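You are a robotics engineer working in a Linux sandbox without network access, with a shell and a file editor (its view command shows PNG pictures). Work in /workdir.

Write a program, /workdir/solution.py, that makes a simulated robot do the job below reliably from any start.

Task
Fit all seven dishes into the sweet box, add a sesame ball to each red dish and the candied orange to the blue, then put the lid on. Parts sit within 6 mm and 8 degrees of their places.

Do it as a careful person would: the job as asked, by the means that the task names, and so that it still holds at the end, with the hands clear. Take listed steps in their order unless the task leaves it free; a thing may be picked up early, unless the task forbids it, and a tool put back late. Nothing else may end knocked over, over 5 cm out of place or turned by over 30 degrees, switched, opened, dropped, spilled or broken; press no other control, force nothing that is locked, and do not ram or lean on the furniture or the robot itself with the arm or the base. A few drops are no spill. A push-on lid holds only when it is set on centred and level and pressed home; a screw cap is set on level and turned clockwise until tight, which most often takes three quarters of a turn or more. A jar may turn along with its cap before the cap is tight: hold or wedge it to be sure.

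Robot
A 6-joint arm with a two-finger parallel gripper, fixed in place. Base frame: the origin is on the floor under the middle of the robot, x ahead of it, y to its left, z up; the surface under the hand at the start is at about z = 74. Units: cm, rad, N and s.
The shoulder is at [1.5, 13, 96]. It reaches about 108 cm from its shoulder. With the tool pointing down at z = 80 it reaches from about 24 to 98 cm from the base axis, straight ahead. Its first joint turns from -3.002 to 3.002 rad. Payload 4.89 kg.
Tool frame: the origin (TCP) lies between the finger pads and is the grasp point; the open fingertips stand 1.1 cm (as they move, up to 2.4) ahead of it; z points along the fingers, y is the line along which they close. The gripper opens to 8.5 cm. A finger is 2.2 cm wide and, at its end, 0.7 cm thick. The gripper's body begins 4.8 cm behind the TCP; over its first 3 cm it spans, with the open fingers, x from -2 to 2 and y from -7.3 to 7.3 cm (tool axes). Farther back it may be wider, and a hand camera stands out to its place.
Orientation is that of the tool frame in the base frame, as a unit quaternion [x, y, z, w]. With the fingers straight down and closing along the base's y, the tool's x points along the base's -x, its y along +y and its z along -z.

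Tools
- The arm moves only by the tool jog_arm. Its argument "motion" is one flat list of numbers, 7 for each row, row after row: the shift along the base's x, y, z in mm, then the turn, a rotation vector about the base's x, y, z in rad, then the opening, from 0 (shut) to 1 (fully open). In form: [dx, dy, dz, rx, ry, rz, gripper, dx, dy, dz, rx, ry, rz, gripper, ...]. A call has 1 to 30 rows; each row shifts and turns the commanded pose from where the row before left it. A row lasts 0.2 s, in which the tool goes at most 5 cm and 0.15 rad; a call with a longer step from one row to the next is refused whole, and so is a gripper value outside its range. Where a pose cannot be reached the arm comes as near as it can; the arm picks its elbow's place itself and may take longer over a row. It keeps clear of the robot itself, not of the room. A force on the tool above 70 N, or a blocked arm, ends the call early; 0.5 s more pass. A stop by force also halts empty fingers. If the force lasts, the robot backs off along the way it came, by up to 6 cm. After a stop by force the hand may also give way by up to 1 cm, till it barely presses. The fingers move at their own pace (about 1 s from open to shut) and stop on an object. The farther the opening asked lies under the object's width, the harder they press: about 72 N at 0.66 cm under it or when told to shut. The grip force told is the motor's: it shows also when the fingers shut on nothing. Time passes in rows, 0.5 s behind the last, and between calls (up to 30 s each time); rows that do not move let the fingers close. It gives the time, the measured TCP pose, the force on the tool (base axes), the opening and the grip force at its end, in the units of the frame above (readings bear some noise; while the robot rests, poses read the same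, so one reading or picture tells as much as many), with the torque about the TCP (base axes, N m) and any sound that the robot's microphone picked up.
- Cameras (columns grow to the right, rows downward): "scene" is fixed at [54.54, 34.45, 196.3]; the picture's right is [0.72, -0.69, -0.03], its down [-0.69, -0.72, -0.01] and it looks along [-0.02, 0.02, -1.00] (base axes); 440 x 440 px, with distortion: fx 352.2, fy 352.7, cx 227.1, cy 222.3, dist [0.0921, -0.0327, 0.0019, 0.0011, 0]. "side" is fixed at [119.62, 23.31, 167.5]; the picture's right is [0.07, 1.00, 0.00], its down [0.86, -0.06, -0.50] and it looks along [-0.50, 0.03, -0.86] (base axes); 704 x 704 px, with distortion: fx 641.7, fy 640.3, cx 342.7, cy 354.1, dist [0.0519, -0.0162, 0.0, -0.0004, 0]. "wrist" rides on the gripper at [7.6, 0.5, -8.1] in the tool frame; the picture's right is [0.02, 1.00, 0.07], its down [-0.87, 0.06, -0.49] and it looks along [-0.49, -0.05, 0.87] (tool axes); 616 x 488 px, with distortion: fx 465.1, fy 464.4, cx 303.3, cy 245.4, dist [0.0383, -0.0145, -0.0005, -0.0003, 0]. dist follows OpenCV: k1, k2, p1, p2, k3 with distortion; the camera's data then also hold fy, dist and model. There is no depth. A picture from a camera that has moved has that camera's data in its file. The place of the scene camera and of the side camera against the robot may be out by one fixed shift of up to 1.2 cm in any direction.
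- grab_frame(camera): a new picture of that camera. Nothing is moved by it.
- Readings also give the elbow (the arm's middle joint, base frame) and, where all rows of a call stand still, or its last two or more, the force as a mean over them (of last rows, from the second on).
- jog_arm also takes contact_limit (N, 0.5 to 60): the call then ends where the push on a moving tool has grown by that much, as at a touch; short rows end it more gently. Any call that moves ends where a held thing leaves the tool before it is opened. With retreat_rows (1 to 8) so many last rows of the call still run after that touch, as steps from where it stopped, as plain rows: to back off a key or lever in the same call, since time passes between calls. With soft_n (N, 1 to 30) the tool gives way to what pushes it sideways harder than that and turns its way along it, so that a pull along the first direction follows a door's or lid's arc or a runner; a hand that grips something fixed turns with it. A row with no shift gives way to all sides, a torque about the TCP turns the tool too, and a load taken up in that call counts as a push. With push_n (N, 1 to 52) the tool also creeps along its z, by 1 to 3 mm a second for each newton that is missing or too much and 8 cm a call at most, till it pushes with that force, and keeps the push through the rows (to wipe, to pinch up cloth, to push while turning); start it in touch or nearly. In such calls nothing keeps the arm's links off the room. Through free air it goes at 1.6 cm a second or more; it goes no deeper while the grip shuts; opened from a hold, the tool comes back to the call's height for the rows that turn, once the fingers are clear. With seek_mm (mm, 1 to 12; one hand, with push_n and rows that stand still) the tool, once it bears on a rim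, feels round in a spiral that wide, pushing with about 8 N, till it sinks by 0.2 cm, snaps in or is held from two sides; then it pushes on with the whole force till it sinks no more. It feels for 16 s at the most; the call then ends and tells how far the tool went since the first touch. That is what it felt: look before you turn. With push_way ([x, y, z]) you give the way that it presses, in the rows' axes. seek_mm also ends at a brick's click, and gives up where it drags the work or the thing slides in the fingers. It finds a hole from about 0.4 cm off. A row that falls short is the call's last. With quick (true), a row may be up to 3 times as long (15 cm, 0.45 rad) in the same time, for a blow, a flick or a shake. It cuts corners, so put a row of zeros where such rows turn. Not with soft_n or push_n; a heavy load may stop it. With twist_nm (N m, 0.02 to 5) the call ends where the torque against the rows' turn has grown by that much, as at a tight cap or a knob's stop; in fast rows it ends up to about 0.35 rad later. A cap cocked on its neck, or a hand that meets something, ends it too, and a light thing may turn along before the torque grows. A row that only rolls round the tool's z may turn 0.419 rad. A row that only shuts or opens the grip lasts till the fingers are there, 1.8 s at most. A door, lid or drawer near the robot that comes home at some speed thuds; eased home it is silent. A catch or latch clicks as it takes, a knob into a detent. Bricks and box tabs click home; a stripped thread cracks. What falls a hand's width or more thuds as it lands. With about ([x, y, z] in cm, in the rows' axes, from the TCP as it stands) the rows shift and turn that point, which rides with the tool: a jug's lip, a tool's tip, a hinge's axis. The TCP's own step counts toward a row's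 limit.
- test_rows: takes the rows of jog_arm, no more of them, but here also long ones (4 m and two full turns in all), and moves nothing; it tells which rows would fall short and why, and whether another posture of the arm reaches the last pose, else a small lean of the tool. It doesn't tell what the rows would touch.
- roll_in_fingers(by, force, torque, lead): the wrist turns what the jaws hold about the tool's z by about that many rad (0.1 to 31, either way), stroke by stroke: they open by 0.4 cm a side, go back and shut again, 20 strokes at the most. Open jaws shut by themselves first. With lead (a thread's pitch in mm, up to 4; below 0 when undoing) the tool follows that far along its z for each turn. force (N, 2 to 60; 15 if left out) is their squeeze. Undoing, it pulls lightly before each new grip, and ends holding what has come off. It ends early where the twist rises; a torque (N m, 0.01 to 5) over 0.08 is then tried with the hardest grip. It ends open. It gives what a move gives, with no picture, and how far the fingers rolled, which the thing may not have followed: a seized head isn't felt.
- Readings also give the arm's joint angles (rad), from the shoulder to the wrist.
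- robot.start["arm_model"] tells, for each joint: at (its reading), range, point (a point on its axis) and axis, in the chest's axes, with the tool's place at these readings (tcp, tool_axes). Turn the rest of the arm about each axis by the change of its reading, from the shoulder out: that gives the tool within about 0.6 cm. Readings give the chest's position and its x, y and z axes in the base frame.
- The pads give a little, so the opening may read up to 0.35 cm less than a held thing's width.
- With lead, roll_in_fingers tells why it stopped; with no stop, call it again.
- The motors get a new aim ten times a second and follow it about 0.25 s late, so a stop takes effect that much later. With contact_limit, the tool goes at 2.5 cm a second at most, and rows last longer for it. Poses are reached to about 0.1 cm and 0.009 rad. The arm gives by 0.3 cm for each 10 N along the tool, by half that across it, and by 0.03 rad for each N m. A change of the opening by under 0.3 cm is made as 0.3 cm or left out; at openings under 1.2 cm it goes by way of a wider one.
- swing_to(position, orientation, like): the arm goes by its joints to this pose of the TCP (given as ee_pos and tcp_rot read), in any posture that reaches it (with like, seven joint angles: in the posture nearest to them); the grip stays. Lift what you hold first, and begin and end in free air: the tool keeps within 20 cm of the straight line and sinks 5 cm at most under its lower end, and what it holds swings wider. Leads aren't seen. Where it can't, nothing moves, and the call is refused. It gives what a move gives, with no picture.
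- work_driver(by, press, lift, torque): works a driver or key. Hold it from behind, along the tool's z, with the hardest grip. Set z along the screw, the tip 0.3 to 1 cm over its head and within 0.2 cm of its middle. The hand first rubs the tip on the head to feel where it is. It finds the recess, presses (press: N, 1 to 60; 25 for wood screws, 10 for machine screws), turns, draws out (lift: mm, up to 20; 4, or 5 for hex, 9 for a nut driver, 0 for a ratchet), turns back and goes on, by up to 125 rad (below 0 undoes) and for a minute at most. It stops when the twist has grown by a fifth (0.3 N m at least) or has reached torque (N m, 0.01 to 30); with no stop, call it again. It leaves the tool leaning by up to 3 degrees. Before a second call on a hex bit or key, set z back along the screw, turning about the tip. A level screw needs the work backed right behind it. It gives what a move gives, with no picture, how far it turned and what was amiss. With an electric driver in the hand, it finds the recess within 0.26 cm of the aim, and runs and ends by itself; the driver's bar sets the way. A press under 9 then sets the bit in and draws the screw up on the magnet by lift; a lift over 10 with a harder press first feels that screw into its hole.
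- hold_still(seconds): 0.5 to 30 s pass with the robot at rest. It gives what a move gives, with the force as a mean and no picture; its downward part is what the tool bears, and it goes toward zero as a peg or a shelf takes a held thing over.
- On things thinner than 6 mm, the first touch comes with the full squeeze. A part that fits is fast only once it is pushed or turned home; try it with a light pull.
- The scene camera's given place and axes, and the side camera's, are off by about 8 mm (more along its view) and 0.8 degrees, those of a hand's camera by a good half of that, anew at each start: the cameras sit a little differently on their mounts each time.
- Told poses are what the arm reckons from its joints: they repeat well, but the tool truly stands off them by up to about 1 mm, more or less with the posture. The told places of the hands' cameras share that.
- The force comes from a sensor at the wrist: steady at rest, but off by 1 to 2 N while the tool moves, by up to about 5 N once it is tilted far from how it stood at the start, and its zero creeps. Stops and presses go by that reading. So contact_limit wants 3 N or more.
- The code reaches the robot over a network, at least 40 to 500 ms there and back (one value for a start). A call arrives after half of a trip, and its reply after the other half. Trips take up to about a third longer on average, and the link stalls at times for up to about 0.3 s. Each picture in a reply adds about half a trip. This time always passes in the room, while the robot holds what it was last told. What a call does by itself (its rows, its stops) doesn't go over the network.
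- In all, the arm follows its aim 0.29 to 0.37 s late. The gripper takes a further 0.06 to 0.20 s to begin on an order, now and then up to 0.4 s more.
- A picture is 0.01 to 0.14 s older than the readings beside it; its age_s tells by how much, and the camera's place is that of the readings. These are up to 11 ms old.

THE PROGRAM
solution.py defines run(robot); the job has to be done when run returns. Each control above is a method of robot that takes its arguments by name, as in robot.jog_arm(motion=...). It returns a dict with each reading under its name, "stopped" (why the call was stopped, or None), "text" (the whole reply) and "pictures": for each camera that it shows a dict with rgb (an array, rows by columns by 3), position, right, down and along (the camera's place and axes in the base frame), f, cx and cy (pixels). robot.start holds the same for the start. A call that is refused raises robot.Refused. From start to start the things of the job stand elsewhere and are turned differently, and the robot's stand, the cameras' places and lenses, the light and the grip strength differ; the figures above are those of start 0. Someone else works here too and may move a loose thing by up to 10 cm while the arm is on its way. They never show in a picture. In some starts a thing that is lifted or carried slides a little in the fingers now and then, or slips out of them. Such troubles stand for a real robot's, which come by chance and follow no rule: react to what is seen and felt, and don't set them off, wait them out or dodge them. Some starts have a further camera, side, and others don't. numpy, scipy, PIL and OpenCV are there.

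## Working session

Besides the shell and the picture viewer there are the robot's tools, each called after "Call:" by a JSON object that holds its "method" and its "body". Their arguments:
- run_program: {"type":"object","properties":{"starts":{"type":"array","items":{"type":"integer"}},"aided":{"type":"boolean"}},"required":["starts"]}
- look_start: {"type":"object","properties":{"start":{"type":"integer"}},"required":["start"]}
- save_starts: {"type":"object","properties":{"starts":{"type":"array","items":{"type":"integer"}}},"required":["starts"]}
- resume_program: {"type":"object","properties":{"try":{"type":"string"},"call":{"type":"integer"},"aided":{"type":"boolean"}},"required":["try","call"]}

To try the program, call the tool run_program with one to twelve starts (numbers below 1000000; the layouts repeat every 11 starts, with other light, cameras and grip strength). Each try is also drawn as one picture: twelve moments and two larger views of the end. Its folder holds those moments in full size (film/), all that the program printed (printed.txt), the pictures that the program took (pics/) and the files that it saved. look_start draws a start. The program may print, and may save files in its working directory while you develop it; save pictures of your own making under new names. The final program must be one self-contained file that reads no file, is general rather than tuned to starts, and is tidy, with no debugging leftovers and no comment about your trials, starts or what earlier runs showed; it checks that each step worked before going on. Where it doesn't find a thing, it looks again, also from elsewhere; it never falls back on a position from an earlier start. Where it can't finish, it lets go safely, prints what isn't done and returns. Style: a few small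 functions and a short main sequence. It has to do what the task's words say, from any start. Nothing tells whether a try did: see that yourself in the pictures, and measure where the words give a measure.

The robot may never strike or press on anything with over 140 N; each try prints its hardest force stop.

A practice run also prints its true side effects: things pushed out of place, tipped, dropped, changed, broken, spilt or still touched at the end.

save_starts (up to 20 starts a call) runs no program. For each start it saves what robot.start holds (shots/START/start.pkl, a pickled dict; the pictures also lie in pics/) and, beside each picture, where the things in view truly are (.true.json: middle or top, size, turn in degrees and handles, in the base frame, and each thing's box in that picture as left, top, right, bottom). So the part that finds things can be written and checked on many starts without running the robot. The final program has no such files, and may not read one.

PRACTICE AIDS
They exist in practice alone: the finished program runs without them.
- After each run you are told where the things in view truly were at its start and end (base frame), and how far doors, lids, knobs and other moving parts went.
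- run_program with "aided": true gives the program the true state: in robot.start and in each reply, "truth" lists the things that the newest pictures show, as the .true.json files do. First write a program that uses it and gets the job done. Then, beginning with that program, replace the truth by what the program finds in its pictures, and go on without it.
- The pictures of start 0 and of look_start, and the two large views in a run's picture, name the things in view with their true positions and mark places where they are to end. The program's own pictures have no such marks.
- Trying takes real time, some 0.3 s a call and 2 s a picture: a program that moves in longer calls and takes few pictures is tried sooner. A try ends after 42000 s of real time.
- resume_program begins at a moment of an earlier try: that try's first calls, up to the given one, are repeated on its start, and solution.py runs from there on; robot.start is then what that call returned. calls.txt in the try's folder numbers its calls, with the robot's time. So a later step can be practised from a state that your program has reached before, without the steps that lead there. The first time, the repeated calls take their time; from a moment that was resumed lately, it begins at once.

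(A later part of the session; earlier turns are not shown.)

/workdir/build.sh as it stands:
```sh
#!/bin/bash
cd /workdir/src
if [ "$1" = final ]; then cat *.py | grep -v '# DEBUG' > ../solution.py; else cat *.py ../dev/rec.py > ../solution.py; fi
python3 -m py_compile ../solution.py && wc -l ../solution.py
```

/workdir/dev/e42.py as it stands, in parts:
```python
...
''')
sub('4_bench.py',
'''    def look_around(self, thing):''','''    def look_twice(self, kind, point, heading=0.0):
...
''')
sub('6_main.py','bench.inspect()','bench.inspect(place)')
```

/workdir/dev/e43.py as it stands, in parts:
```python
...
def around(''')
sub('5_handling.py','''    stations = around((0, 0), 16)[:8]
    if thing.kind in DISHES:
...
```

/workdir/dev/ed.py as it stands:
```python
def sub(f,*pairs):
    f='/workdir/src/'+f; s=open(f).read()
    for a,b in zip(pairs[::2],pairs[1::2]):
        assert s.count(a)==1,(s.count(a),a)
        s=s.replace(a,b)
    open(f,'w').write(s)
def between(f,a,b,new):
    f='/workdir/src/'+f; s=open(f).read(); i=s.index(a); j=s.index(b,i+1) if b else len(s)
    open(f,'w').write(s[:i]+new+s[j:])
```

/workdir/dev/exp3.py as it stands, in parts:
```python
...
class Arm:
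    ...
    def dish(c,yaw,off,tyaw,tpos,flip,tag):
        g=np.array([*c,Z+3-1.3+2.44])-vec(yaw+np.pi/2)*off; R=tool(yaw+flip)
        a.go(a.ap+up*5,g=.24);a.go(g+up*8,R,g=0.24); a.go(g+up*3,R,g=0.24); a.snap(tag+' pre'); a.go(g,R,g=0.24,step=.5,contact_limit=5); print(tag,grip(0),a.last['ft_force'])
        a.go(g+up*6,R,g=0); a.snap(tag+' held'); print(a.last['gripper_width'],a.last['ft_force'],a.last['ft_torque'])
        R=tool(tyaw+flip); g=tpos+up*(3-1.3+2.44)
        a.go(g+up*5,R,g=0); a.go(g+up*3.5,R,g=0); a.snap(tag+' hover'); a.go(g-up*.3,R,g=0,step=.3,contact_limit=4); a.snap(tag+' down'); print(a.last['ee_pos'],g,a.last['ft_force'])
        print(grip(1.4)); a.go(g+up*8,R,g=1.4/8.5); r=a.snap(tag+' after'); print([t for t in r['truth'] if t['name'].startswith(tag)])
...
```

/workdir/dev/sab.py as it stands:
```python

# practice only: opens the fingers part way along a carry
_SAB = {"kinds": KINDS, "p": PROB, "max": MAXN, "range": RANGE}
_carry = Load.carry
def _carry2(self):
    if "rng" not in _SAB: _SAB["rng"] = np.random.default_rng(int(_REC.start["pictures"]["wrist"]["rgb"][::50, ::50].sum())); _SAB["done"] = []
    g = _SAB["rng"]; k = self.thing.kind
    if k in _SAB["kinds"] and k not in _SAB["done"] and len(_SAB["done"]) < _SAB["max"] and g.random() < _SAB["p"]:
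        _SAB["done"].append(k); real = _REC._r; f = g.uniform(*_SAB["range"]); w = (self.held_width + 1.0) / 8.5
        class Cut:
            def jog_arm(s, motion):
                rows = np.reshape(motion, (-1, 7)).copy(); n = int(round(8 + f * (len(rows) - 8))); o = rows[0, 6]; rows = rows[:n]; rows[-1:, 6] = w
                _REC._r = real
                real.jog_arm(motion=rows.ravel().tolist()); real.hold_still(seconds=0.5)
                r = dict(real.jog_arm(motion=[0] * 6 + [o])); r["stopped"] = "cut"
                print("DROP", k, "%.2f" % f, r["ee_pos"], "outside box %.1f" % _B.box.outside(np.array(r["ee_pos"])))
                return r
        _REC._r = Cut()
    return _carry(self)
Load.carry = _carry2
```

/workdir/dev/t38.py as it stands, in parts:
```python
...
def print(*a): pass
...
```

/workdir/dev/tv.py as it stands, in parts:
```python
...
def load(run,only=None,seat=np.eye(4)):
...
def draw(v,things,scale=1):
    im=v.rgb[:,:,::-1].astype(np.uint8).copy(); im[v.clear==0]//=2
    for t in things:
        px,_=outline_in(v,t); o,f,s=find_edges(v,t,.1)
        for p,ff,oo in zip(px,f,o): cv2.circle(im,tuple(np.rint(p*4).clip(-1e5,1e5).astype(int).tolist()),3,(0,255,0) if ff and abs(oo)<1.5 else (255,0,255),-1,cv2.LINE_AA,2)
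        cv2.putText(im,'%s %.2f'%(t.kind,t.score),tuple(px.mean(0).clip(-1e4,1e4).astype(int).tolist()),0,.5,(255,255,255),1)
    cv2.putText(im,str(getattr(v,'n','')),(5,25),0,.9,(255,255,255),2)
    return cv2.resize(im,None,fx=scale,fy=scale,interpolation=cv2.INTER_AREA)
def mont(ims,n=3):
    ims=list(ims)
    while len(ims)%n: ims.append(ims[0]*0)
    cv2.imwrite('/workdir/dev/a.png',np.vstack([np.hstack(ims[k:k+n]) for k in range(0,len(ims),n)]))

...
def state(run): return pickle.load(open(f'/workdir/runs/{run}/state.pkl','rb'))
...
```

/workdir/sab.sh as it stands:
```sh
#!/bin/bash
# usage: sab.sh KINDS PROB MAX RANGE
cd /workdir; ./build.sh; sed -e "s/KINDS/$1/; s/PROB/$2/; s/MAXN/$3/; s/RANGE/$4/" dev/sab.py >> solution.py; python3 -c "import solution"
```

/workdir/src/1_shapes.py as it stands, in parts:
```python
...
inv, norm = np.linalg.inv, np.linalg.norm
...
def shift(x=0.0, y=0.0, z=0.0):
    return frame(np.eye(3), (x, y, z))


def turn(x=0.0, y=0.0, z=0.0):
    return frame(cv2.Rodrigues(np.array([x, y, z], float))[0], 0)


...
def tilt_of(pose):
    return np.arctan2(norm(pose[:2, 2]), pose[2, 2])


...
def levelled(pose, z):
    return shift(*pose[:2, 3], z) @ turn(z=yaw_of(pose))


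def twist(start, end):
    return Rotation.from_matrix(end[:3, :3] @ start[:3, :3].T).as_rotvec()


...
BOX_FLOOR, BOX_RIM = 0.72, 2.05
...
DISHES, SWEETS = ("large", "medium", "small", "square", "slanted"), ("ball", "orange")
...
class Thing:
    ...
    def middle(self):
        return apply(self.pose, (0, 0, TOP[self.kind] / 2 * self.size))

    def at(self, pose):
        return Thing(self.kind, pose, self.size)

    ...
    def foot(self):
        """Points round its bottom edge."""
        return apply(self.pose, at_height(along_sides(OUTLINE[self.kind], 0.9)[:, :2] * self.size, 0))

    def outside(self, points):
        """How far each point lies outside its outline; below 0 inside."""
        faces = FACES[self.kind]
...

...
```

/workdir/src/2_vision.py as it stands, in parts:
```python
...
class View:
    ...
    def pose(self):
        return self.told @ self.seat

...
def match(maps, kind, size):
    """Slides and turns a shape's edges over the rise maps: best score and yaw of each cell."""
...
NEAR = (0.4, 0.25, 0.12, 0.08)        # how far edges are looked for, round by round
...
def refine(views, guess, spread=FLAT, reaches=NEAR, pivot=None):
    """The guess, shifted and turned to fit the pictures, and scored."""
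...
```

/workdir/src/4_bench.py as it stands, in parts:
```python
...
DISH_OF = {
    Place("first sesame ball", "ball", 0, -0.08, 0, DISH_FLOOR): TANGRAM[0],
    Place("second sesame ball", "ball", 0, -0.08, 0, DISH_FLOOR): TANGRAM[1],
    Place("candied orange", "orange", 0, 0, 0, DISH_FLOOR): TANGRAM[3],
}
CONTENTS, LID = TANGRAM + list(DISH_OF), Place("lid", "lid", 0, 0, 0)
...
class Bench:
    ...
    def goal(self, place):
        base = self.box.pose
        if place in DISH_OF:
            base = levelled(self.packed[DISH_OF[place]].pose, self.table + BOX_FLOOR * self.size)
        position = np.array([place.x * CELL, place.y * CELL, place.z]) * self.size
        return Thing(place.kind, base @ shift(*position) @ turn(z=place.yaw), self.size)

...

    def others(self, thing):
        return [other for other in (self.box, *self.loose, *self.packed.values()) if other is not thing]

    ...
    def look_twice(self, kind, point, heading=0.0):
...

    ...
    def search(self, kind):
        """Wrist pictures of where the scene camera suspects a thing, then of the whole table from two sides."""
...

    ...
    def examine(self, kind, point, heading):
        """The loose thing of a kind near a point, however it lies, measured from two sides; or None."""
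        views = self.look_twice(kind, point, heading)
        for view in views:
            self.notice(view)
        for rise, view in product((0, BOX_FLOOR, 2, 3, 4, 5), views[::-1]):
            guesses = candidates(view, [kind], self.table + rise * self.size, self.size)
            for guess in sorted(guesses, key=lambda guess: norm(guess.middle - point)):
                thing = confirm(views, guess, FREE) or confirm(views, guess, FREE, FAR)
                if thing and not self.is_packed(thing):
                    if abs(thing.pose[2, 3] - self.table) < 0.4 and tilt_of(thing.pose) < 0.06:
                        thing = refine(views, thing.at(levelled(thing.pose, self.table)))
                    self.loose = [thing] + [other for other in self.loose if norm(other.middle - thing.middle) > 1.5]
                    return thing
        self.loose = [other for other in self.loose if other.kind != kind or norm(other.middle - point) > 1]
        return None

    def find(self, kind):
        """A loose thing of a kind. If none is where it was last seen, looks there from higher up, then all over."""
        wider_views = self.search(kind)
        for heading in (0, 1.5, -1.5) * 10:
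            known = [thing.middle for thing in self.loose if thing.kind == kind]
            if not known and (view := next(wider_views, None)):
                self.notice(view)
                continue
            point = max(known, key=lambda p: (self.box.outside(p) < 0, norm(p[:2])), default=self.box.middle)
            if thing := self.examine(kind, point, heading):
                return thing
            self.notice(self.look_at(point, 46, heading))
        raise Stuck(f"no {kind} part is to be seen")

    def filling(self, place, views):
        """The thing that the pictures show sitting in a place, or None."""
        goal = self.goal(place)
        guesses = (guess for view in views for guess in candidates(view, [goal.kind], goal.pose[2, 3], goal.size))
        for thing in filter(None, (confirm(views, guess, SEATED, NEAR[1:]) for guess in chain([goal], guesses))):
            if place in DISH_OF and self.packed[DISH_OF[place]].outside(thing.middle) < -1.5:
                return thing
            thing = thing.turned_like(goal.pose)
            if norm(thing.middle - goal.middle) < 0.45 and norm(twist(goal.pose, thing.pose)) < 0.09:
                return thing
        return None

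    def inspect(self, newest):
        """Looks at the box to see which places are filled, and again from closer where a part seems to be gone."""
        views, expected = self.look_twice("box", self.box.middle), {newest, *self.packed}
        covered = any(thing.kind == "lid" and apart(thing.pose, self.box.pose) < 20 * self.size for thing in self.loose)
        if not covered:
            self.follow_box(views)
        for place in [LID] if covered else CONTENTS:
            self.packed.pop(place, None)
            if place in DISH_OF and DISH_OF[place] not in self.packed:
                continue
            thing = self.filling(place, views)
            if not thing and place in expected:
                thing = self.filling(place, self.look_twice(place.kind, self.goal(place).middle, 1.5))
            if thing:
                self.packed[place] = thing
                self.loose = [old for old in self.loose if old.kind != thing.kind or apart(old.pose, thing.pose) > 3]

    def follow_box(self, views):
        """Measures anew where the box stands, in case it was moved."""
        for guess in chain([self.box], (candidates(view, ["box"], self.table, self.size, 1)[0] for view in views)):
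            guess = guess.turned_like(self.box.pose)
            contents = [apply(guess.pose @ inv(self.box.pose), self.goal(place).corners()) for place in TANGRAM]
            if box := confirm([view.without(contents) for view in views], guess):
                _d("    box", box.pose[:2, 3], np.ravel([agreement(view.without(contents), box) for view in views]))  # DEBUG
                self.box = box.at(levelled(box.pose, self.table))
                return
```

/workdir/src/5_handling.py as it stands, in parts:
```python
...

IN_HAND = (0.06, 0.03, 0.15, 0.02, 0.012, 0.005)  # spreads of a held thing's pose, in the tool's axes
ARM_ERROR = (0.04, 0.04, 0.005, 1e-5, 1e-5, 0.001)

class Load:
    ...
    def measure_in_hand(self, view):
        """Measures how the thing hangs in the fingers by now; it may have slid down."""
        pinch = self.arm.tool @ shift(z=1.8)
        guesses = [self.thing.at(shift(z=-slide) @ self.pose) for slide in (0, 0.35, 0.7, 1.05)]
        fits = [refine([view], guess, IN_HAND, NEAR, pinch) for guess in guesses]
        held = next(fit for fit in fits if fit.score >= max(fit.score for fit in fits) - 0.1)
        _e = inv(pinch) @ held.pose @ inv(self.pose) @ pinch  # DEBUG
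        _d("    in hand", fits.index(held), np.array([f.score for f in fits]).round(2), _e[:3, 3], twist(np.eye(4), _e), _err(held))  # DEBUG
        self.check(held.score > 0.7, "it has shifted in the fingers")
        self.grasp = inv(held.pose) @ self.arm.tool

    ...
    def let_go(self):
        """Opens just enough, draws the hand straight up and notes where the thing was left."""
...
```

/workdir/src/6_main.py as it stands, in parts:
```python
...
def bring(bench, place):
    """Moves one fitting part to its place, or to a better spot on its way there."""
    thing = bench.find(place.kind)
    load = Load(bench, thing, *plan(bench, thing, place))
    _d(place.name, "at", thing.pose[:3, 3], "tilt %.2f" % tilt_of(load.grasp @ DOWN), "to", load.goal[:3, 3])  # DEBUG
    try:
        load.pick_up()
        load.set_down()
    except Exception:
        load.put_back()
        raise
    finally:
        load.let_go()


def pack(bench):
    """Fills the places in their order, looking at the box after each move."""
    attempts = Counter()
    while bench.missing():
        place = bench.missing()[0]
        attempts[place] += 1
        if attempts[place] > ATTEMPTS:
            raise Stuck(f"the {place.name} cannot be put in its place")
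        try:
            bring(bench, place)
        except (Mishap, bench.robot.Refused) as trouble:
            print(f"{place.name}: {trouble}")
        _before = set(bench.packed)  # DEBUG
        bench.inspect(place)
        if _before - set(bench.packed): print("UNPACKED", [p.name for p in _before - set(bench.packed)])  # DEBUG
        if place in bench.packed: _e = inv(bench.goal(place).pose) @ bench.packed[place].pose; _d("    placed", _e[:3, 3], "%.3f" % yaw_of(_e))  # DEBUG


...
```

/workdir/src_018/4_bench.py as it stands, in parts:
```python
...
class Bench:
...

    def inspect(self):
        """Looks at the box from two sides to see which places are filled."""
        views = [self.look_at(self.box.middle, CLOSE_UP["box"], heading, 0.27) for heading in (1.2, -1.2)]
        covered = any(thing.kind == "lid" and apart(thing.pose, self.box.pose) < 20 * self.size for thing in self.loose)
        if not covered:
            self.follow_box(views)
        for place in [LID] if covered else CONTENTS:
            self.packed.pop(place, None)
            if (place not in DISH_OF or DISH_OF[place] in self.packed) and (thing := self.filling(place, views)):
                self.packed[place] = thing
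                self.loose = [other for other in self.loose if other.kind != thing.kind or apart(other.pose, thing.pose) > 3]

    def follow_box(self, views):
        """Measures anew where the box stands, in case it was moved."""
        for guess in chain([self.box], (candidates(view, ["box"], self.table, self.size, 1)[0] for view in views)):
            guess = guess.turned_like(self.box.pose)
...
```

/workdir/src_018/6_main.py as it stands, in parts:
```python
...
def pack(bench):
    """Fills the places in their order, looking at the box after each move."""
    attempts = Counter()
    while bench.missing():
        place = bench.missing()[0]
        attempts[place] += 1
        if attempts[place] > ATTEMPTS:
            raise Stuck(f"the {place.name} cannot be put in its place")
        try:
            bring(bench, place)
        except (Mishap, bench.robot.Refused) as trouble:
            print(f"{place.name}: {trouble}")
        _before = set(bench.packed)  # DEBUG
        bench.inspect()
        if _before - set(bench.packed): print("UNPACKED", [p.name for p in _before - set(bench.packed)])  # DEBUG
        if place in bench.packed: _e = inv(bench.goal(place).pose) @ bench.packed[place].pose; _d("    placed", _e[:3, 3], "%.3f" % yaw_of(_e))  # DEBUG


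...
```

```bash
cd /workdir/dev && cat > t44.py <<'E'
exec(open('tv.py').read())
C=[c for f in ('old','new') for c in pickle.load(open('inhand_%s.pkl'%f,'rb')) if c[3].kind=='lid']
last=None
for name,n,v,t,tool in C:
    if last and last[0]==name and n-last[1]<6: continue
    last=(name,n)
    log=pickle.load(open(f'../runs/{name}/log.pkl','rb')); x=[x for x in log[n][2]['truth'] if 'lid' in x['name']][0]
    v.rgb=v.lens['rgb'].astype(np.float32); pinch=tool@shift(z=1.8)
    f=refine([v],t,IN_HAND[:5]+(0.1,),NEAR,pinch); e=inv(pinch)@f.pose@inv(t.pose)@pinch
    basin=[round(refine([v],f.at(f.pose@turn(z=a)),IN_HAND[:5]+(0.1,),NEAR,pinch).score,2) for a in (-.3,-.2,-.15,-.1,.1,.15,.2,.3)]
    print(name,n,round(f.score,2),'twist %.3f'%twist(np.eye(4),e)[2],'closing dir in lid %.0f'%((np.degrees(np.arctan2(tool[1,1],tool[0,1]))-x['yaw'])%180),np.array(basin))
E
python3 t44.py
```

```text
018_start102 552 0.94 twist -0.002 closing dir in lid 157 [0.28 0.28 0.28 0.29 0.31 0.26 0.27 0.27]
018_start105 507 0.92 twist -0.004 closing dir in lid 45 [0.35 0.31 0.92 0.92 0.92 0.92 0.85 0.36]
018_start121 512 0.88 twist -0.007 closing dir in lid 179 [0.41 0.88 0.88 0.88 0.88 0.88 0.49 0.53]
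018_start122 492 0.91 twist 0.003 closing dir in lid 68 [0.36 0.91 0.91 0.91 0.91 0.91 0.32 0.32]
018_start124 597 0.93 twist -0.003 closing dir in lid 157 [0.35 0.93 0.93 0.93 0.93 0.93 0.34 0.33]
018_start128 578 0.96 twist -0.007 closing dir in lid 90 [0.3  0.96 0.96 0.96 0.96 0.96 0.25 0.27]
018_start130 541 0.89 twist 0.001 closing dir in lid 179 [0.45 0.45 0.41 0.89 0.89 0.89 0.44 0.42]
018_start134 491 0.88 twist 0.002 closing dir in lid 22 [0.42 0.88 0.88 0.88 0.88 0.88 0.45 0.43]
022_start101 774 0.88 twist -0.001 closing dir in lid 45 [0.52 0.49 0.48 0.88 0.88 0.88 0.46 0.49]
022_start103 731 0.89 twist -0.054 closing dir in lid 65 [0.53 0.49 0.46 0.89 0.89 0.89 0.46 0.46]
022_start103 760 0.89 twist -0.056 closing dir in lid 64 [0.53 0.49 0.89 0.89 0.89 0.89 0.47 0.47]
022_start103 789 0.9 twist -0.040 closing dir in lid 65 [0.52 0.46 0.91 0.91 0.91 0.9  0.49 0.46]
022_start107 767 0.9 twist -0.008 closing dir in lid 180 [0.35 0.9  0.9  0.9  0.9  0.9  0.9  0.38]
```

```bash
cd /workdir/dev && cat > t45.py <<'E'
import glob,re,collections,numpy as np,sys
R=collections.defaultdict(list); H=collections.defaultdict(list); I=collections.defaultdict(list)
for d in sorted(sum((glob.glob('../runs/'+a+'*') for a in sys.argv[1:]),[])):
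    for l in open(d+'/debug.txt'):
        m=re.match(r'#\d+ (.*) at \[',l)
        if m: k=m.group(1).split()[-2:]; k=' '.join(k)
        m=re.search(r'placed \[(.*)\]',l)
        if m: R[k].append(np.hypot(*map(float,m.group(1).split()[:2])))
        m=re.search(r'hover (\S+)',l)
        if m: H[k].append(float(m.group(1)))
        m=re.search(r'in hand \d \[(.*?)\]',l)
        if m: I[k].append(max(map(float,m.group(1).split())))
for k,v in R.items(): print(k,len(v),'med %.2f'%np.median(v),np.sort(v)[-4:].round(2),'hover',np.sort(H[k])[:5],'hand',np.sort(I[k])[:3])
E
python3 t45.py 018 020 021 022; python3 - <<'E'
import json
d=json.load(open('/workdir/shots/0/pics/'+[f for f in __import__('os').listdir('/workdir/shots/0/pics') if 'side.true' in f][0]))
print({k:v for k,v in d.items() if k!='things'}); print([t for t in d['things'] if 'ball' in t['name']][0])
E
```

```text
red dish 38 med 0.09 [0.16 0.17 0.23 0.25] hover [0.01 0.2  0.82 0.98 0.98] hand [0.9  0.96 0.96]
small dish 35 med 0.08 [0.14 0.16 0.16 0.17] hover [0.   0.02 0.63 0.66 0.66] hand [0.79 0.83 0.83]
blue dish 19 med 0.07 [0.1  0.1  0.12 0.21] hover [1. 1. 1. 1. 1.] hand [1. 1. 1.]
slanted dish 19 med 0.06 [0.11 0.13 0.14 0.15] hover [0.97 1.   1.   1.   1.  ] hand [1. 1. 1.]
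medium dish 15 med 0.06 [0.08 0.09 0.1  0.13] hover [1. 1. 1. 1. 1.] hand [0.96 0.98 0.98]
sesame ball 28 med 0.09 [0.12 0.15 0.17 0.36] hover [0.79 0.88 0.9  0.92 0.94] hand []
candied orange 14 med 0.09 [0.11 0.12 0.13 0.19] hover [0.92 0.94 0.96 0.96 0.98] hand []
lid 13 med 0.05 [0.06 0.08 0.08 0.08] hover [0.03 0.09 0.42 0.42 0.42] hand [0.51 0.53 0.88]
{'time_s': 0.0}
{'name': 'sesame ball', 'centre': [40.9, 37.5, 75.7], 'size': [3.9, 3.7, 3.3], 'yaw': -16.0, 'tilt': 0, 'foot_top_z': [74.0, 77.4], 'box': [382, 218, 403, 237]}
```

View /workdir/runs/019_start230/film.png

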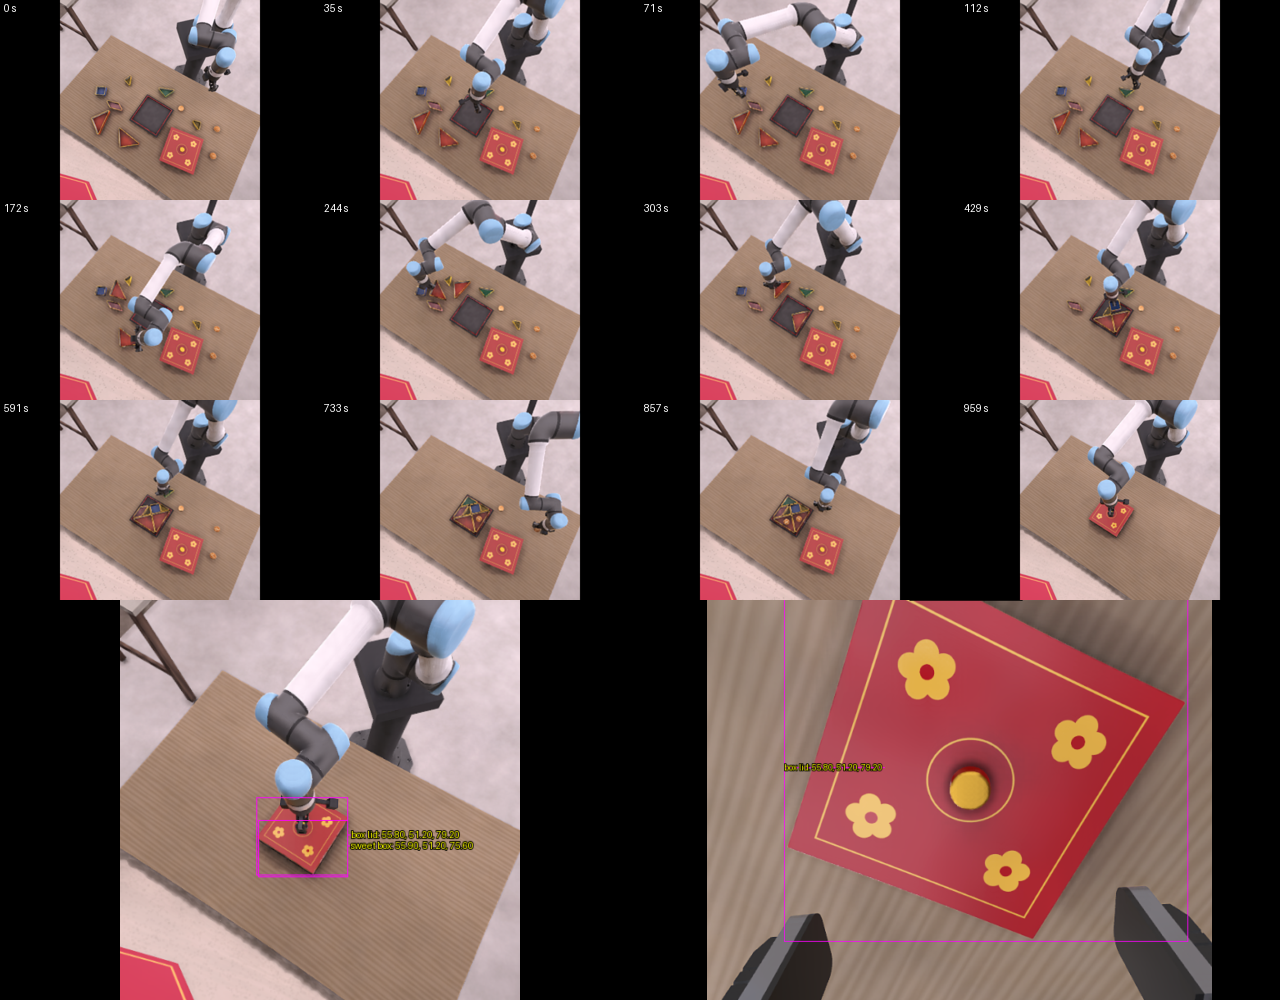

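```bash
cd /workdir/dev && cp -r ../src ../src_022 && cat > e44.py <<'E'
from ed import *
sub('4_bench.py',
'if abs(thing.pose[2, 3] - self.table) < 0.4 and tilt_of(thing.pose) < 0.06:','if abs(thing.foot()[:, 2] - self.table).max() < 0.45:',
'''            base = levelled(self.packed[DISH_OF[place]].pose, self.table + BOX_FLOOR * self.size)
''','''            dish = self.packed.get(DISH_OF[place]) or self.goal(DISH_OF[place])
            base = levelled(dish.pose, self.table + BOX_FLOOR * self.size)
''',
'''            if place in DISH_OF and self.packed[DISH_OF[place]].outside(thing.middle) < -1.5:
                return thing
''','',
'''    def others(self, thing):''','''    def is_over_box(self, thing):
        return self.box.outside(thing.foot()).min() < -0.5

    def others(self, thing):''',
'''            known = [thing.middle for thing in self.loose if thing.kind == kind]
''','''            known = [thing for thing in self.loose if thing.kind == kind]
''',
'''            point = max(known, key=lambda p: (self.box.outside(p) < 0, norm(p[:2])), default=self.box.middle)
''','''            point = max(known, key=lambda old: (self.is_over_box(old), norm(old.middle[:2])), default=self.box).middle
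''')
between('4_bench.py','    def inspect(self','    def follow_box','''    def inspect(self):
        """Checks the packed parts unless something lies on them. One that is not in its place is loose again."""
        views = self.look_twice("box", self.box.middle)
        if any(map(self.is_over_box, self.loose)):
            return
        if LID not in self.packed:
            self.follow_box(views)
        for place in [LID] if LID in self.packed else list(self.packed):
            point = self.goal(place).middle
            if thing := self.filling(place, views) or self.filling(place, self.look_twice(place.kind, point, 1.5)):
                self.packed[place] = thing
            else:
                self.loose.append(self.packed.pop(place))

''')
sub('6_main.py','bench.inspect(place)','bench.inspect()',
'''        load.let_go()
''','''        load.let_go()
    if bench.is_over_box(thing):
        bench.loose.remove(thing)
        bench.packed[place] = thing
''')
sub('5_handling.py',
'''IN_HAND = (0.06, 0.03, 0.15, 0.02, 0.012, 0.005)  # spreads of a held thing's pose, in the tool's axes
''','''BY_WALL = (0.06, 0.03, 0.15, 0.02, 0.012, 0.005)  # spreads of a held thing's pose, in the tool's axes
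BY_KNOB = (0.06, 0.03, 0.15, 0.02, 0.012, 0.1)
''',
'''        pinch = self.arm.tool @ shift(z=1.8)
''','''        pinch, spread = self.arm.tool @ shift(z=1.8), BY_WALL if self.thing.kind in DISHES else BY_KNOB
''','guess, IN_HAND, NEAR','guess, spread, NEAR')
E
python3 e44.py; sed -n '/def notice/,$p' ../src/4_bench.py
```

```text
    def notice(self, view):
        """Brings the list of the things on the table up to date with a picture."""
        guesses = chain(*(candidates(view, kinds, self.table, self.size, 5) for kinds in (["lid"], DISHES, SWEETS)))
        seen = []
        for guess in sorted(guesses, key=lambda guess: list(CLOSE_UP).index(guess.kind)):
            if guess.score > 0.45 and all(other.outside(guess.middle) > 0.5 for other in [self.box] + seen):
                seen += filter(None, [confirm([view], guess)])
        unseen = [old for old in self.loose if all(new.outside(old.middle) > 0.5 for new in seen)]
        wanted, self.loose = Counter(place.kind for place in self.missing()), []
        for thing in seen + sorted(unseen, key=lambda old: agreement(view, old)[1]):
            if wanted[thing.kind] > 0:
                wanted[thing.kind] -= 1
                self.loose.append(thing)
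        self.ground += [point for thing in [self.box] + seen for point in thing.foot()[:, :2]]

    def examine(self, kind, point, heading):
        """The loose thing of a kind near a point, however it lies, measured from two sides; or None."""
        views = self.look_twice(kind, point, heading)
        for view in views:
            self.notice(view)
        for rise, view in product((0, BOX_FLOOR, 2, 3, 4, 5), views[::-1]):
            guesses = candidates(view, [kind], self.table + rise * self.size, self.size)
            for guess in sorted(guesses, key=lambda guess: norm(guess.middle - point)):
                thing = confirm(views, guess, FREE) or confirm(views, guess, FREE, FAR)
                if thing and not self.is_packed(thing):
                    if abs(thing.foot()[:, 2] - self.table).max() < 0.45:
                        thing = refine(views, thing.at(levelled(thing.pose, self.table)))
                    self.loose = [thing] + [other for other in self.loose if norm(other.middle - thing.middle) > 1.5]
                    return thing
        self.loose = [other for other in self.loose if other.kind != kind or norm(other.middle - point) > 1]
        return None

    def find(self, kind):
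        """A loose thing of a kind. If none is where it was last seen, looks there from higher up, then all over."""
        wider_views = self.search(kind)
        for heading in (0, 1.5, -1.5) * 10:
            known = [thing for thing in self.loose if thing.kind == kind]
            if not known and (view := next(wider_views, None)):
                self.notice(view)
                continue
            point = max(known, key=lambda old: (self.is_over_box(old), norm(old.middle[:2])), default=self.box).middle
            if thing := self.examine(kind, point, heading):
                return thing
            self.notice(self.look_at(point, 46, heading))
        raise Stuck(f"no {kind} part is to be seen")

    def filling(self, place, views):
        """The thing that the pictures show sitting in a place, or None."""
        goal = self.goal(place)
        guesses = (guess for view in views for guess in candidates(view, [goal.kind], goal.pose[2, 3], goal.size))
        for thing in filter(None, (confirm(views, guess, SEATED, NEAR[1:]) for guess in chain([goal], guesses))):
            thing = thing.turned_like(goal.pose)
            if norm(thing.middle - goal.middle) < 0.45 and norm(twist(goal.pose, thing.pose)) < 0.09:
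                return thing
        return None

    def inspect(self):
        """Checks the packed parts unless something lies on them. One that is not in its place is loose again."""
        views = self.look_twice("box", self.box.middle)
        if any(map(self.is_over_box, self.loose)):
            return
        if LID not in self.packed:
            self.follow_box(views)
        for place in [LID] if LID in self.packed else list(self.packed):
            point = self.goal(place).middle
            if thing := self.filling(place, views) or self.filling(place, self.look_twice(place.kind, point, 1.5)):
                self.packed[place] = thing
            else:
                self.loose.append(self.packed.pop(place))

    def follow_box(self, views):
        """Measures anew where the box stands, in case it was moved."""
        for guess in chain([self.box], (candidates(view, ["box"], self.table, self.size, 1)[0] for view in views)):
            guess = guess.turned_like(self.box.pose)
            contents = [apply(guess.pose @ inv(self.box.pose), self.goal(place).corners()) for place in TANGRAM]
            if box := confirm([view.without(contents) for view in views], guess):
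                _d("    box", box.pose[:2, 3], np.ravel([agreement(view.without(contents), box) for view in views]))  # DEBUG
                self.box = box.at(levelled(box.pose, self.table))
                return
```

```bash
cd /workdir && ./sab.sh '("medium","ball","lid")' 0.8 3 '(0.35,0.95)'
```

```text
1176 ../solution.py
```

Call:
{"method": "run_program", "body": {"starts": [100,101,103,104,107], "aided": true}}

```text
start 100: the program ran to its end; ended at 1755 s after 919 calls; force stops 0; side effects: none; picture: runs/023_start100/film.png
truly, at the start (base frame, cm): large dish middle [79.5, 36.1, 76.4], turned 163.0 degrees; large dish middle [93.6, 9.3, 76.4], turned -152.0 degrees; medium dish middle [38.2, 13.7, 76.4], turned -45.0 degrees; small dish middle [60.9, 15.8, 76.4], turned 157.0 degrees; small dish middle [23.4, 32.6, 76.4], turned 132.0 degrees; square dish middle [68.8, 7.0, 76.4], turned -80.0 degrees; slanted dish middle [57.2, -2.5, 76.4], turned -63.0 degrees; sesame ball middle [17.0, 72.4, 76.6], turned -77.0 degrees; sesame ball middle [36.6, 42.9, 76.6], turned 48.0 degrees; candied orange middle [26.1, 63.2, 75.8], turned -166.0 degrees; box lid middle [47.5, 69.2, 78.4], turned -111.0 degrees; sweet box middle [50.9, 33.3, 75.9], turned -55.0 degrees
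truly, at the end (base frame, cm): large dish middle [54.9, 36.0, 77.1], turned 125.0 degrees; large dish middle [48.1, 37.2, 77.1], turned -145.0 degrees; medium dish middle [49.2, 23.8, 77.1], turned 170.0 degrees; small dish middle [52.3, 31.2, 77.1], turned 35.0 degrees; small dish middle [42.3, 32.9, 77.1], turned -55.0 degrees; square dish middle [47.3, 30.6, 77.1], turned -100.0 degrees; slanted dish middle [56.8, 29.0, 77.1], turned 36.0 degrees; sesame ball middle [47.5, 38.0, 77.7], turned 126.0 degrees; sesame ball middle [58.3, 34.6, 77.7], turned 22.0 degrees; candied orange middle [47.4, 30.7, 76.9], turned 171.0 degrees; box lid middle [50.9, 33.3, 79.1], turned -144.0 degrees; sweet box middle [50.9, 33.3, 75.9], turned -55.0 degrees
#190 blue dish: it is no longer where it was
#313 DROP medium 0.88 [44.66, 18.67, 87.34] outside box 2.5
#318 medium dish: it is not in the fingers
#390 DROP ball 0.41 [32.81, 61.03, 86.48] outside box 22.0
#455 first sesame ball: it is not in the fingers
#655 DROP lid 0.48 [52.18, 49.3, 91.0] outside box 1.2
#660 lid: it is not in the fingers
#790 UNPACKED ['slanted dish', 'second sesame ball', 'first red dish', 'first sesame ball', 'second red dish', 'candied orange', 'outer small dish', 'inner small dish', 'medium dish', 'blue dish']
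#913 Stopped, as no large part is to be seen. Not done: first red dish, second red dish, inner small dish, blue dish, slanted dish, outer small dish, medium dish, first sesame ball, second sesame ball, candied orange, lid.

start 101: the program ran to its end; ended at 1015 s after 554 calls; force stops 0; side effects: none; picture: runs/023_start101/film.png
truly, at the start (base frame, cm): large dish middle [84.3, 43.3, 75.9], turned 53.0 degrees; large dish middle [90.4, 11.2, 75.9], turned -146.0 degrees; medium dish middle [71.2, 21.5, 75.9], turned 105.0 degrees; small dish middle [25.9, 75.5, 75.9], turned -44.0 degrees; small dish middle [25.1, 49.9, 75.9], turned -26.0 degrees; square dish middle [43.3, 31.0, 75.9], turned -51.0 degrees; slanted dish middle [60.4, 20.1, 75.9], turned -18.0 degrees; sesame ball middle [66.6, 2.6, 76.1], turned -90.0 degrees; sesame ball middle [32.7, 60.6, 76.1], turned 106.0 degrees; candied orange middle [11.4, 62.6, 75.2], turned 133.0 degrees; box lid middle [52.5, 82.6, 78.0], turned 123.0 degrees
truly, at the end (base frame, cm): large dish middle [56.1, 47.2, 76.7], turned -98.0 degrees; large dish middle [61.7, 51.5, 76.7], turned 172.0 degrees; medium dish middle [67.6, 38.3, 76.7], turned -143.0 degrees; small dish middle [64.0, 46.3, 76.7], turned 82.0 degrees; small dish middle [55.5, 39.7, 76.7], turned -8.0 degrees; square dish middle [60.7, 41.7, 76.7], turned -53.0 degrees; slanted dish middle [69.2, 48.1, 76.7], turned 82.0 degrees; sesame ball middle [66.6, 2.6, 76.1], turned -90.0 degrees; sesame ball middle [57.2, 47.7, 77.4], turned 97.0 degrees; candied orange middle [11.4, 62.6, 75.2], turned 133.0 degrees; box lid middle [52.5, 82.6, 78.0], turned 123.0 degrees; sweet box middle [61.4, 46.7, 75.4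], turned -8.0 degrees
#291 DROP medium 0.55 [71.26, 27.94, 87.38] outside box 5.4
#296 medium dish: it is not in the fingers
#372 DROP ball 0.81 [52.7, 49.75, 86.28] outside box -2.7
#437 first sesame ball: it is not in the fingers
#457 first sesame ball: the fingers met something on their way down
#469 first sesame ball: there is no way to take hold of it
#496 first sesame ball: the fingers did not close on it as they should
#508 first sesame ball: there is no way to take hold of it
#520 first sesame ball: there is no way to take hold of it
#532 first sesame ball: there is no way to take hold of it
#544 first sesame ball: there is no way to take hold of it
#550 Stopped, as the first sesame ball cannot be put in its place. Not done: first sesame ball, second sesame ball, candied orange, lid.

start 103: the program ran to its end; ended at 1045 s after 662 calls; force stops 0; side effects: none; picture: runs/023_start103/film.png
truly, at the start (base frame, cm): large dish middle [72.3, 29.4, 75.0], turned 71.0 degrees; large dish middle [70.2, 59.6, 75.0], turned -151.0 degrees; medium dish middle [42.5, 77.3, 75.0], turned -76.0 degrees; small dish middle [29.0, 31.6, 75.0], turned 83.0 degrees; small dish middle [51.9, 74.4, 75.0], turned -102.0 degrees; square dish middle [54.0, 29.4, 75.0], turned 155.0 degrees; slanted dish middle [58.8, 48.3, 75.0], turned -158.0 degrees; sesame ball middle [12.6, 53.6, 75.2], turned 1.0 degrees; sesame ball middle [-0.8, 47.8, 75.2], turned 48.0 degrees; candied orange middle [-12.5, 84.9, 74.3], turned 10.0 degrees; box lid middle [9.2, 82.9, 77.2], turned 107.0 degrees; sweet box middle [33.4, 55.3, 74.5], turned -18.0 degrees
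truly, at the end (base frame, cm): large dish middle [35.1, 60.3, 75.8], turned 162.0 degrees; large dish middle [28.3, 56.9, 75.8], turned -107.0 degrees; medium dish middle [38.3, 45.6, 75.8], turned -153.0 degrees; small dish middle [26.1, 49.3, 75.8], turned -18.0 degrees; small dish middle [36.0, 54.3, 75.8], turned 73.0 degrees; square dish middle [31.8, 50.3, 75.8], turned -153.0 degrees; slanted dish middle [41.6, 55.4, 75.8], turned -108.0 degrees; sesame ball middle [27.3, 57.2, 76.6], turned -130.0 degrees; sesame ball middle [35.5, 61.4, 76.4], turned 63.0 degrees; candied orange middle [31.9, 50.4, 75.5], turned 25.0 degrees; box lid middle [33.3, 55.2, 78.0], turned 73.0 degrees; sweet box middle [33.4, 55.3, 74.5], turned -18.0 degrees
#255    ['stopped in row 7: the held thing left the tool; the commanded pose is '] [31.21, 31.62, 85.3] 0.0
#259 outer small dish: it is not in the fingers
#312 DROP medium 0.58 [41.0, 55.07, 86.88] outside box -4.9
#317 medium dish: it is not in the fingers
#390 DROP ball 0.69 [22.69, 56.53, 85.73] outside box -1.7
#411 first sesame ball: the arm was stopped on its way
#613 DROP lid 0.40 [9.19, 82.87, 90.87] outside box 19.2
#618 lid: it is not in the fingers
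#656 The box is packed and closed.

start 104: the program ran to its end; ended at 1446 s after 875 calls; force stops 0; side effects: none; picture: runs/023_start104/film.png
truly, at the start (base frame, cm): large dish middle [62.4, 61.0, 76.1], turned 125.0 degrees; large dish middle [88.6, 36.1, 76.1], turned 69.0 degrees; medium dish middle [60.3, 23.1, 76.1], turned 122.0 degrees; small dish middle [4.1, 79.1, 76.1], turned 37.0 degrees; small dish middle [11.5, 44.1, 76.1], turned 16.0 degrees; square dish middle [74.5, 14.8, 76.1], turned 79.0 degrees; slanted dish middle [66.4, 31.4, 76.1], turned 167.0 degrees; sesame ball middle [23.6, 36.2, 76.3], turned -48.0 degrees; sesame ball middle [49.9, 25.2, 76.3], turned -18.0 degrees; candied orange middle [8.3, 50.4, 75.5], turned -29.0 degrees; box lid middle [27.6, 76.0, 78.1], turned 128.0 degrees; sweet box middle [39.3, 51.2, 75.6], turned -53.0 degrees
truly, at the end (base frame, cm): large dish middle [43.2, 54.0, 76.8], turned 127.0 degrees; large dish middle [36.5, 55.1, 76.8], turned -143.0 degrees; medium dish middle [37.9, 41.6, 76.8], turned 172.0 degrees; small dish middle [40.8, 49.2, 76.8], turned 36.0 degrees; small dish middle [30.7, 50.7, 76.8], turned -53.0 degrees; square dish middle [35.7, 48.5, 76.8], turned 172.0 degrees; slanted dish middle [45.4, 46.9, 76.8], turned -143.0 degrees; sesame ball middle [35.8, 55.9, 77.4], turned 19.0 degrees; sesame ball middle [43.9, 54.5, 77.5], turned 90.0 degrees; candied orange middle [35.7, 48.5, 76.6], turned -59.0 degrees; box lid middle [38.2, 53.6, 80.7], turned 124.0 degrees; sweet box middle [39.3, 51.2, 75.6], turned -53.0 degrees
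#254 outer small dish: it is no longer where it was
#307 DROP medium 0.93 [39.85, 40.26, 87.21] outside box -1.9
#312 medium dish: it is not in the fingers
#386 DROP ball 0.42 [45.71, 40.75, 86.19] outside box 1.2
#451 first sesame ball: it is not in the fingers
#676 DROP lid 0.91 [39.19, 51.17, 90.86] outside box -11.0
#681 lid: it is not in the fingers
#747 UNPACKED ['second red dish', 'medium dish', 'first sesame ball', 'outer small dish', 'candied orange', 'blue dish', 'first red dish', 'second sesame ball', 'slanted dish', 'inner small dish']
#869 Stopped, as no large part is to be seen. Not done: first red dish, second red dish, inner small dish, blue dish, slanted dish, outer small dish, medium dish, first sesame ball, second sesame ball, candied orange, lid.

start 107: the program ran to its end; ended at 1451 s after 880 calls; force stops 0; side effects: none; picture: runs/023_start107/film.png
truly, at the start (base frame, cm): large dish middle [89.1, 50.0, 76.2], turned -14.0 degrees; large dish middle [92.8, 3.6, 76.2], turned -177.0 degrees; medium dish middle [68.6, -0.3, 76.2], turned -169.0 degrees; small dish middle [67.3, 14.0, 76.2], turned -142.0 degrees; small dish middle [37.4, 35.7, 76.2], turned 5.0 degrees; square dish middle [46.7, 42.1, 76.2], turned 8.0 degrees; slanted dish middle [80.8, 19.4, 76.2], turned -83.0 degrees; sesame ball middle [51.3, 24.4, 76.4], turned 144.0 degrees; sesame ball middle [29.2, 62.0, 76.4], turned -7.0 degrees; candied orange middle [26.2, 50.5, 75.5], turned 48.0 degrees; box lid middle [65.0, 67.8, 78.3], turned -56.0 degrees; sweet box middle [66.7, 33.6, 75.7], turned -54.0 degrees
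truly, at the end (base frame, cm): large dish middle [63.7, 37.6, 77.0], turned -144.0 degrees; large dish middle [71.0, 36.6, 77.0], turned 126.0 degrees; medium dish middle [65.1, 23.2, 77.0], turned 171.0 degrees; small dish middle [68.2, 31.3, 77.0], turned 36.0 degrees; small dish middle [57.5, 33.1, 77.0], turned -54.0 degrees; square dish middle [62.7, 30.6, 77.0], turned -9.0 degrees; slanted dish middle [73.2, 28.9, 77.0], turned 36.0 degrees; sesame ball middle [71.9, 37.1, 77.6], turned 124.0 degrees; sesame ball middle [62.7, 36.6, 77.6], turned -44.0 degrees; candied orange middle [62.8, 30.7, 76.7], turned 27.0 degrees; box lid middle [66.7, 33.6, 79.1], turned -54.0 degrees; sweet box middle [66.7, 33.6, 75.7], turned -54.0 degrees
#220 slanted dish: it is no longer where it was
#308 DROP medium 0.73 [64.17, 17.84, 87.84] outside box -0.6
#313 medium dish: it is not in the fingers
#396 DROP ball 0.52 [45.01, 54.84, 86.72] outside box 18.0
#454 first sesame ball: the arm was stopped on its way
#649 DROP lid 0.48 [68.0, 49.73, 91.94] outside box 0.3
#654 lid: it is not in the fingers
#752 UNPACKED ['second red dish', 'outer small dish', 'first red dish', 'blue dish', 'second sesame ball', 'medium dish', 'slanted dish', 'candied orange', 'first sesame ball', 'inner small dish']
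#874 Stopped, as no large part is to be seen. Not done: first red dish, second red dish, inner small dish, blue dish, slanted dish, outer small dish, medium dish, first sesame ball, second sesame ball, candied orange, lid.
```

```bash
cd /workdir/dev && for r in 100 104 107; do echo $r; grep -A40 "DROP lid" ../runs/023_start$r/debug.txt | head -16 | cut -c1-150; done; grep -A60 "DROP ball" ../runs/023_start101/debug.txt | grep -v pinch | head -12 | cut -c1-150; cat > t46.py <<'E'
exec(open('tv.py').read())
ims=[]
for run,a,b in (('023_start100',660,674),('023_start104',681,695),('023_start107',654,668)):
    st=state(run); log,views=load(run,only=range(a,b),seat=st['seat'])
    print([(x['centre'],x['tilt']) for x in views[-1].truth if 'lid' in x['name']])
    ims+=[draw(v,[],.55) for v in views[:4]]
mont(ims,4)
E
python3 t46.py
```

```text
100
#655 DROP lid 0.48 [52.18, 49.3, 91.0] outside box 1.2
#660 lid: it is not in the fingers
#672 lid at [53.664 49.701 76.949] tilt 0.00 to [50.801 33.356 75.571]
#675     hover 1.00 [ 0.025 -0.004  0.042]
#679     grip 2.76 39.6 2.76
#682     in hand 0 [0.92 0.92 0.92 0.92] [ 0.027  0.019 -0.073] [ 0.004 -0.006 -0.004] ERR [-0.06  0.06 -1.11] tilt 0/0
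#682     drift [0. 0. 0.] 0.0000  0.00/0.00
#685     in hand 0 [0.92 0.92 0.92 0.92] [ 0.021 -0.025  0.04 ] [-0.001  0.001  0.001] ERR [-0.04  0.04 -1.09] tilt 0/0
#685     drift [0. 0. 0.] 0.0000  0.00/0.00
#688    touch [50.87, 33.39, 83.38] 2.76
#689     down 0.08 [1.5, -0.3, -2.2]
#704 lid at [50.811 33.314 75.529] tilt 0.00 to [50.801 33.356 75.571]
#707     hover 1.00 [0.01  0.08  0.063]
#711     grip 2.76 40.1 2.76
#714     in hand 0 [0.92 0.92 0.92 0.47] [-0.038  0.003 -0.033] [ 0.001 -0.006  0.001] ERR [-0.06  0.04 -1.05] tilt 0/0
#714     drift [0. 0. 0.] 0.0000  0.00/0.00
104
#676 DROP lid 0.91 [39.19, 51.17, 90.86] outside box -11.0
#681 lid: it is not in the fingers
#747 UNPACKED ['second red dish', 'medium dish', 'first sesame ball', 'outer small dish', 'candied orange', 'blue dish', 'first red dish', 'second ses
#869 Stopped, as no large part is to be seen. Not done: first red dish, second red dish, inner small dish, blue dish, slanted dish, outer small dish, 
107
#649 DROP lid 0.48 [68.0, 49.73, 91.94] outside box 0.3
#654 lid: it is not in the fingers
#666 lid at [67.506 49.807 77.144] tilt 0.00 to [66.725 33.595 75.332]
#669     hover 1.00 [0.007 0.03  0.081]
#673     grip 3.0 89.6 3.00
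#676     in hand 0 [0.9 0.9 0.9 0.9] [-0.03  -0.003 -0.067] [-0.002 -0.002  0.003] ERR [ 0.01  0.02 -1.12] tilt 0/0
#676     drift [-0.  0.  0.] -0.0000  0.00/0.00
#679     in hand 0 [0.9 0.9 0.9 0.9] [ 0.005  0.005 -0.013] [ 0. -0. -0.] ERR [ 0.04  0.01 -1.11] tilt 0/0
#679     drift [-0.  0.  0.] -0.0000  0.00/0.00
#682    touch [66.7, 33.55, 83.58] 3.0
#683     down 0.13 [-0.4, 1.6, -3.1]
#752 UNPACKED ['second red dish', 'outer small dish', 'first red dish', 'blue dish', 'second sesame ball', 'medium dish', 'slanted dish', 'candied ora
#874 Stopped, as no large part is to be seen. Not done: first red dish, second red dish, inner small dish, blue dish, slanted dish, outer small dish, 
#372 DROP ball 0.81 [52.7, 49.75, 86.28] outside box -2.7
#437 first sesame ball: it is not in the fingers
#449 first sesame ball at [57.169 48.279 75.93 ] tilt 0.60 to [55.27  47.664 75.369]
#452     hover 0.79 [ 0.137  0.078 -0.001]
#454    touch [56.19, 48.14, 79.48] 5.6
#457 first sesame ball: the fingers met something on their way down
#469 first sesame ball: there is no way to take hold of it
#481 first sesame ball at [57.488 47.937 75.686] tilt 0.00 to [55.27  47.664 75.369]
#484     hover 0.96 [ 0.052 -0.091 -0.004]
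#493     grip 4.72 10.7 4.05
#496 first sesame ball: the fingers did not close on it as they should
#508 first sesame ball: there is no way to take hold of it
[([53.9, 50.2, 80.5], 10)]
[([38.2, 53.6, 80.7], 9)]
[([67.6, 50.5, 81.0], 10)]
```

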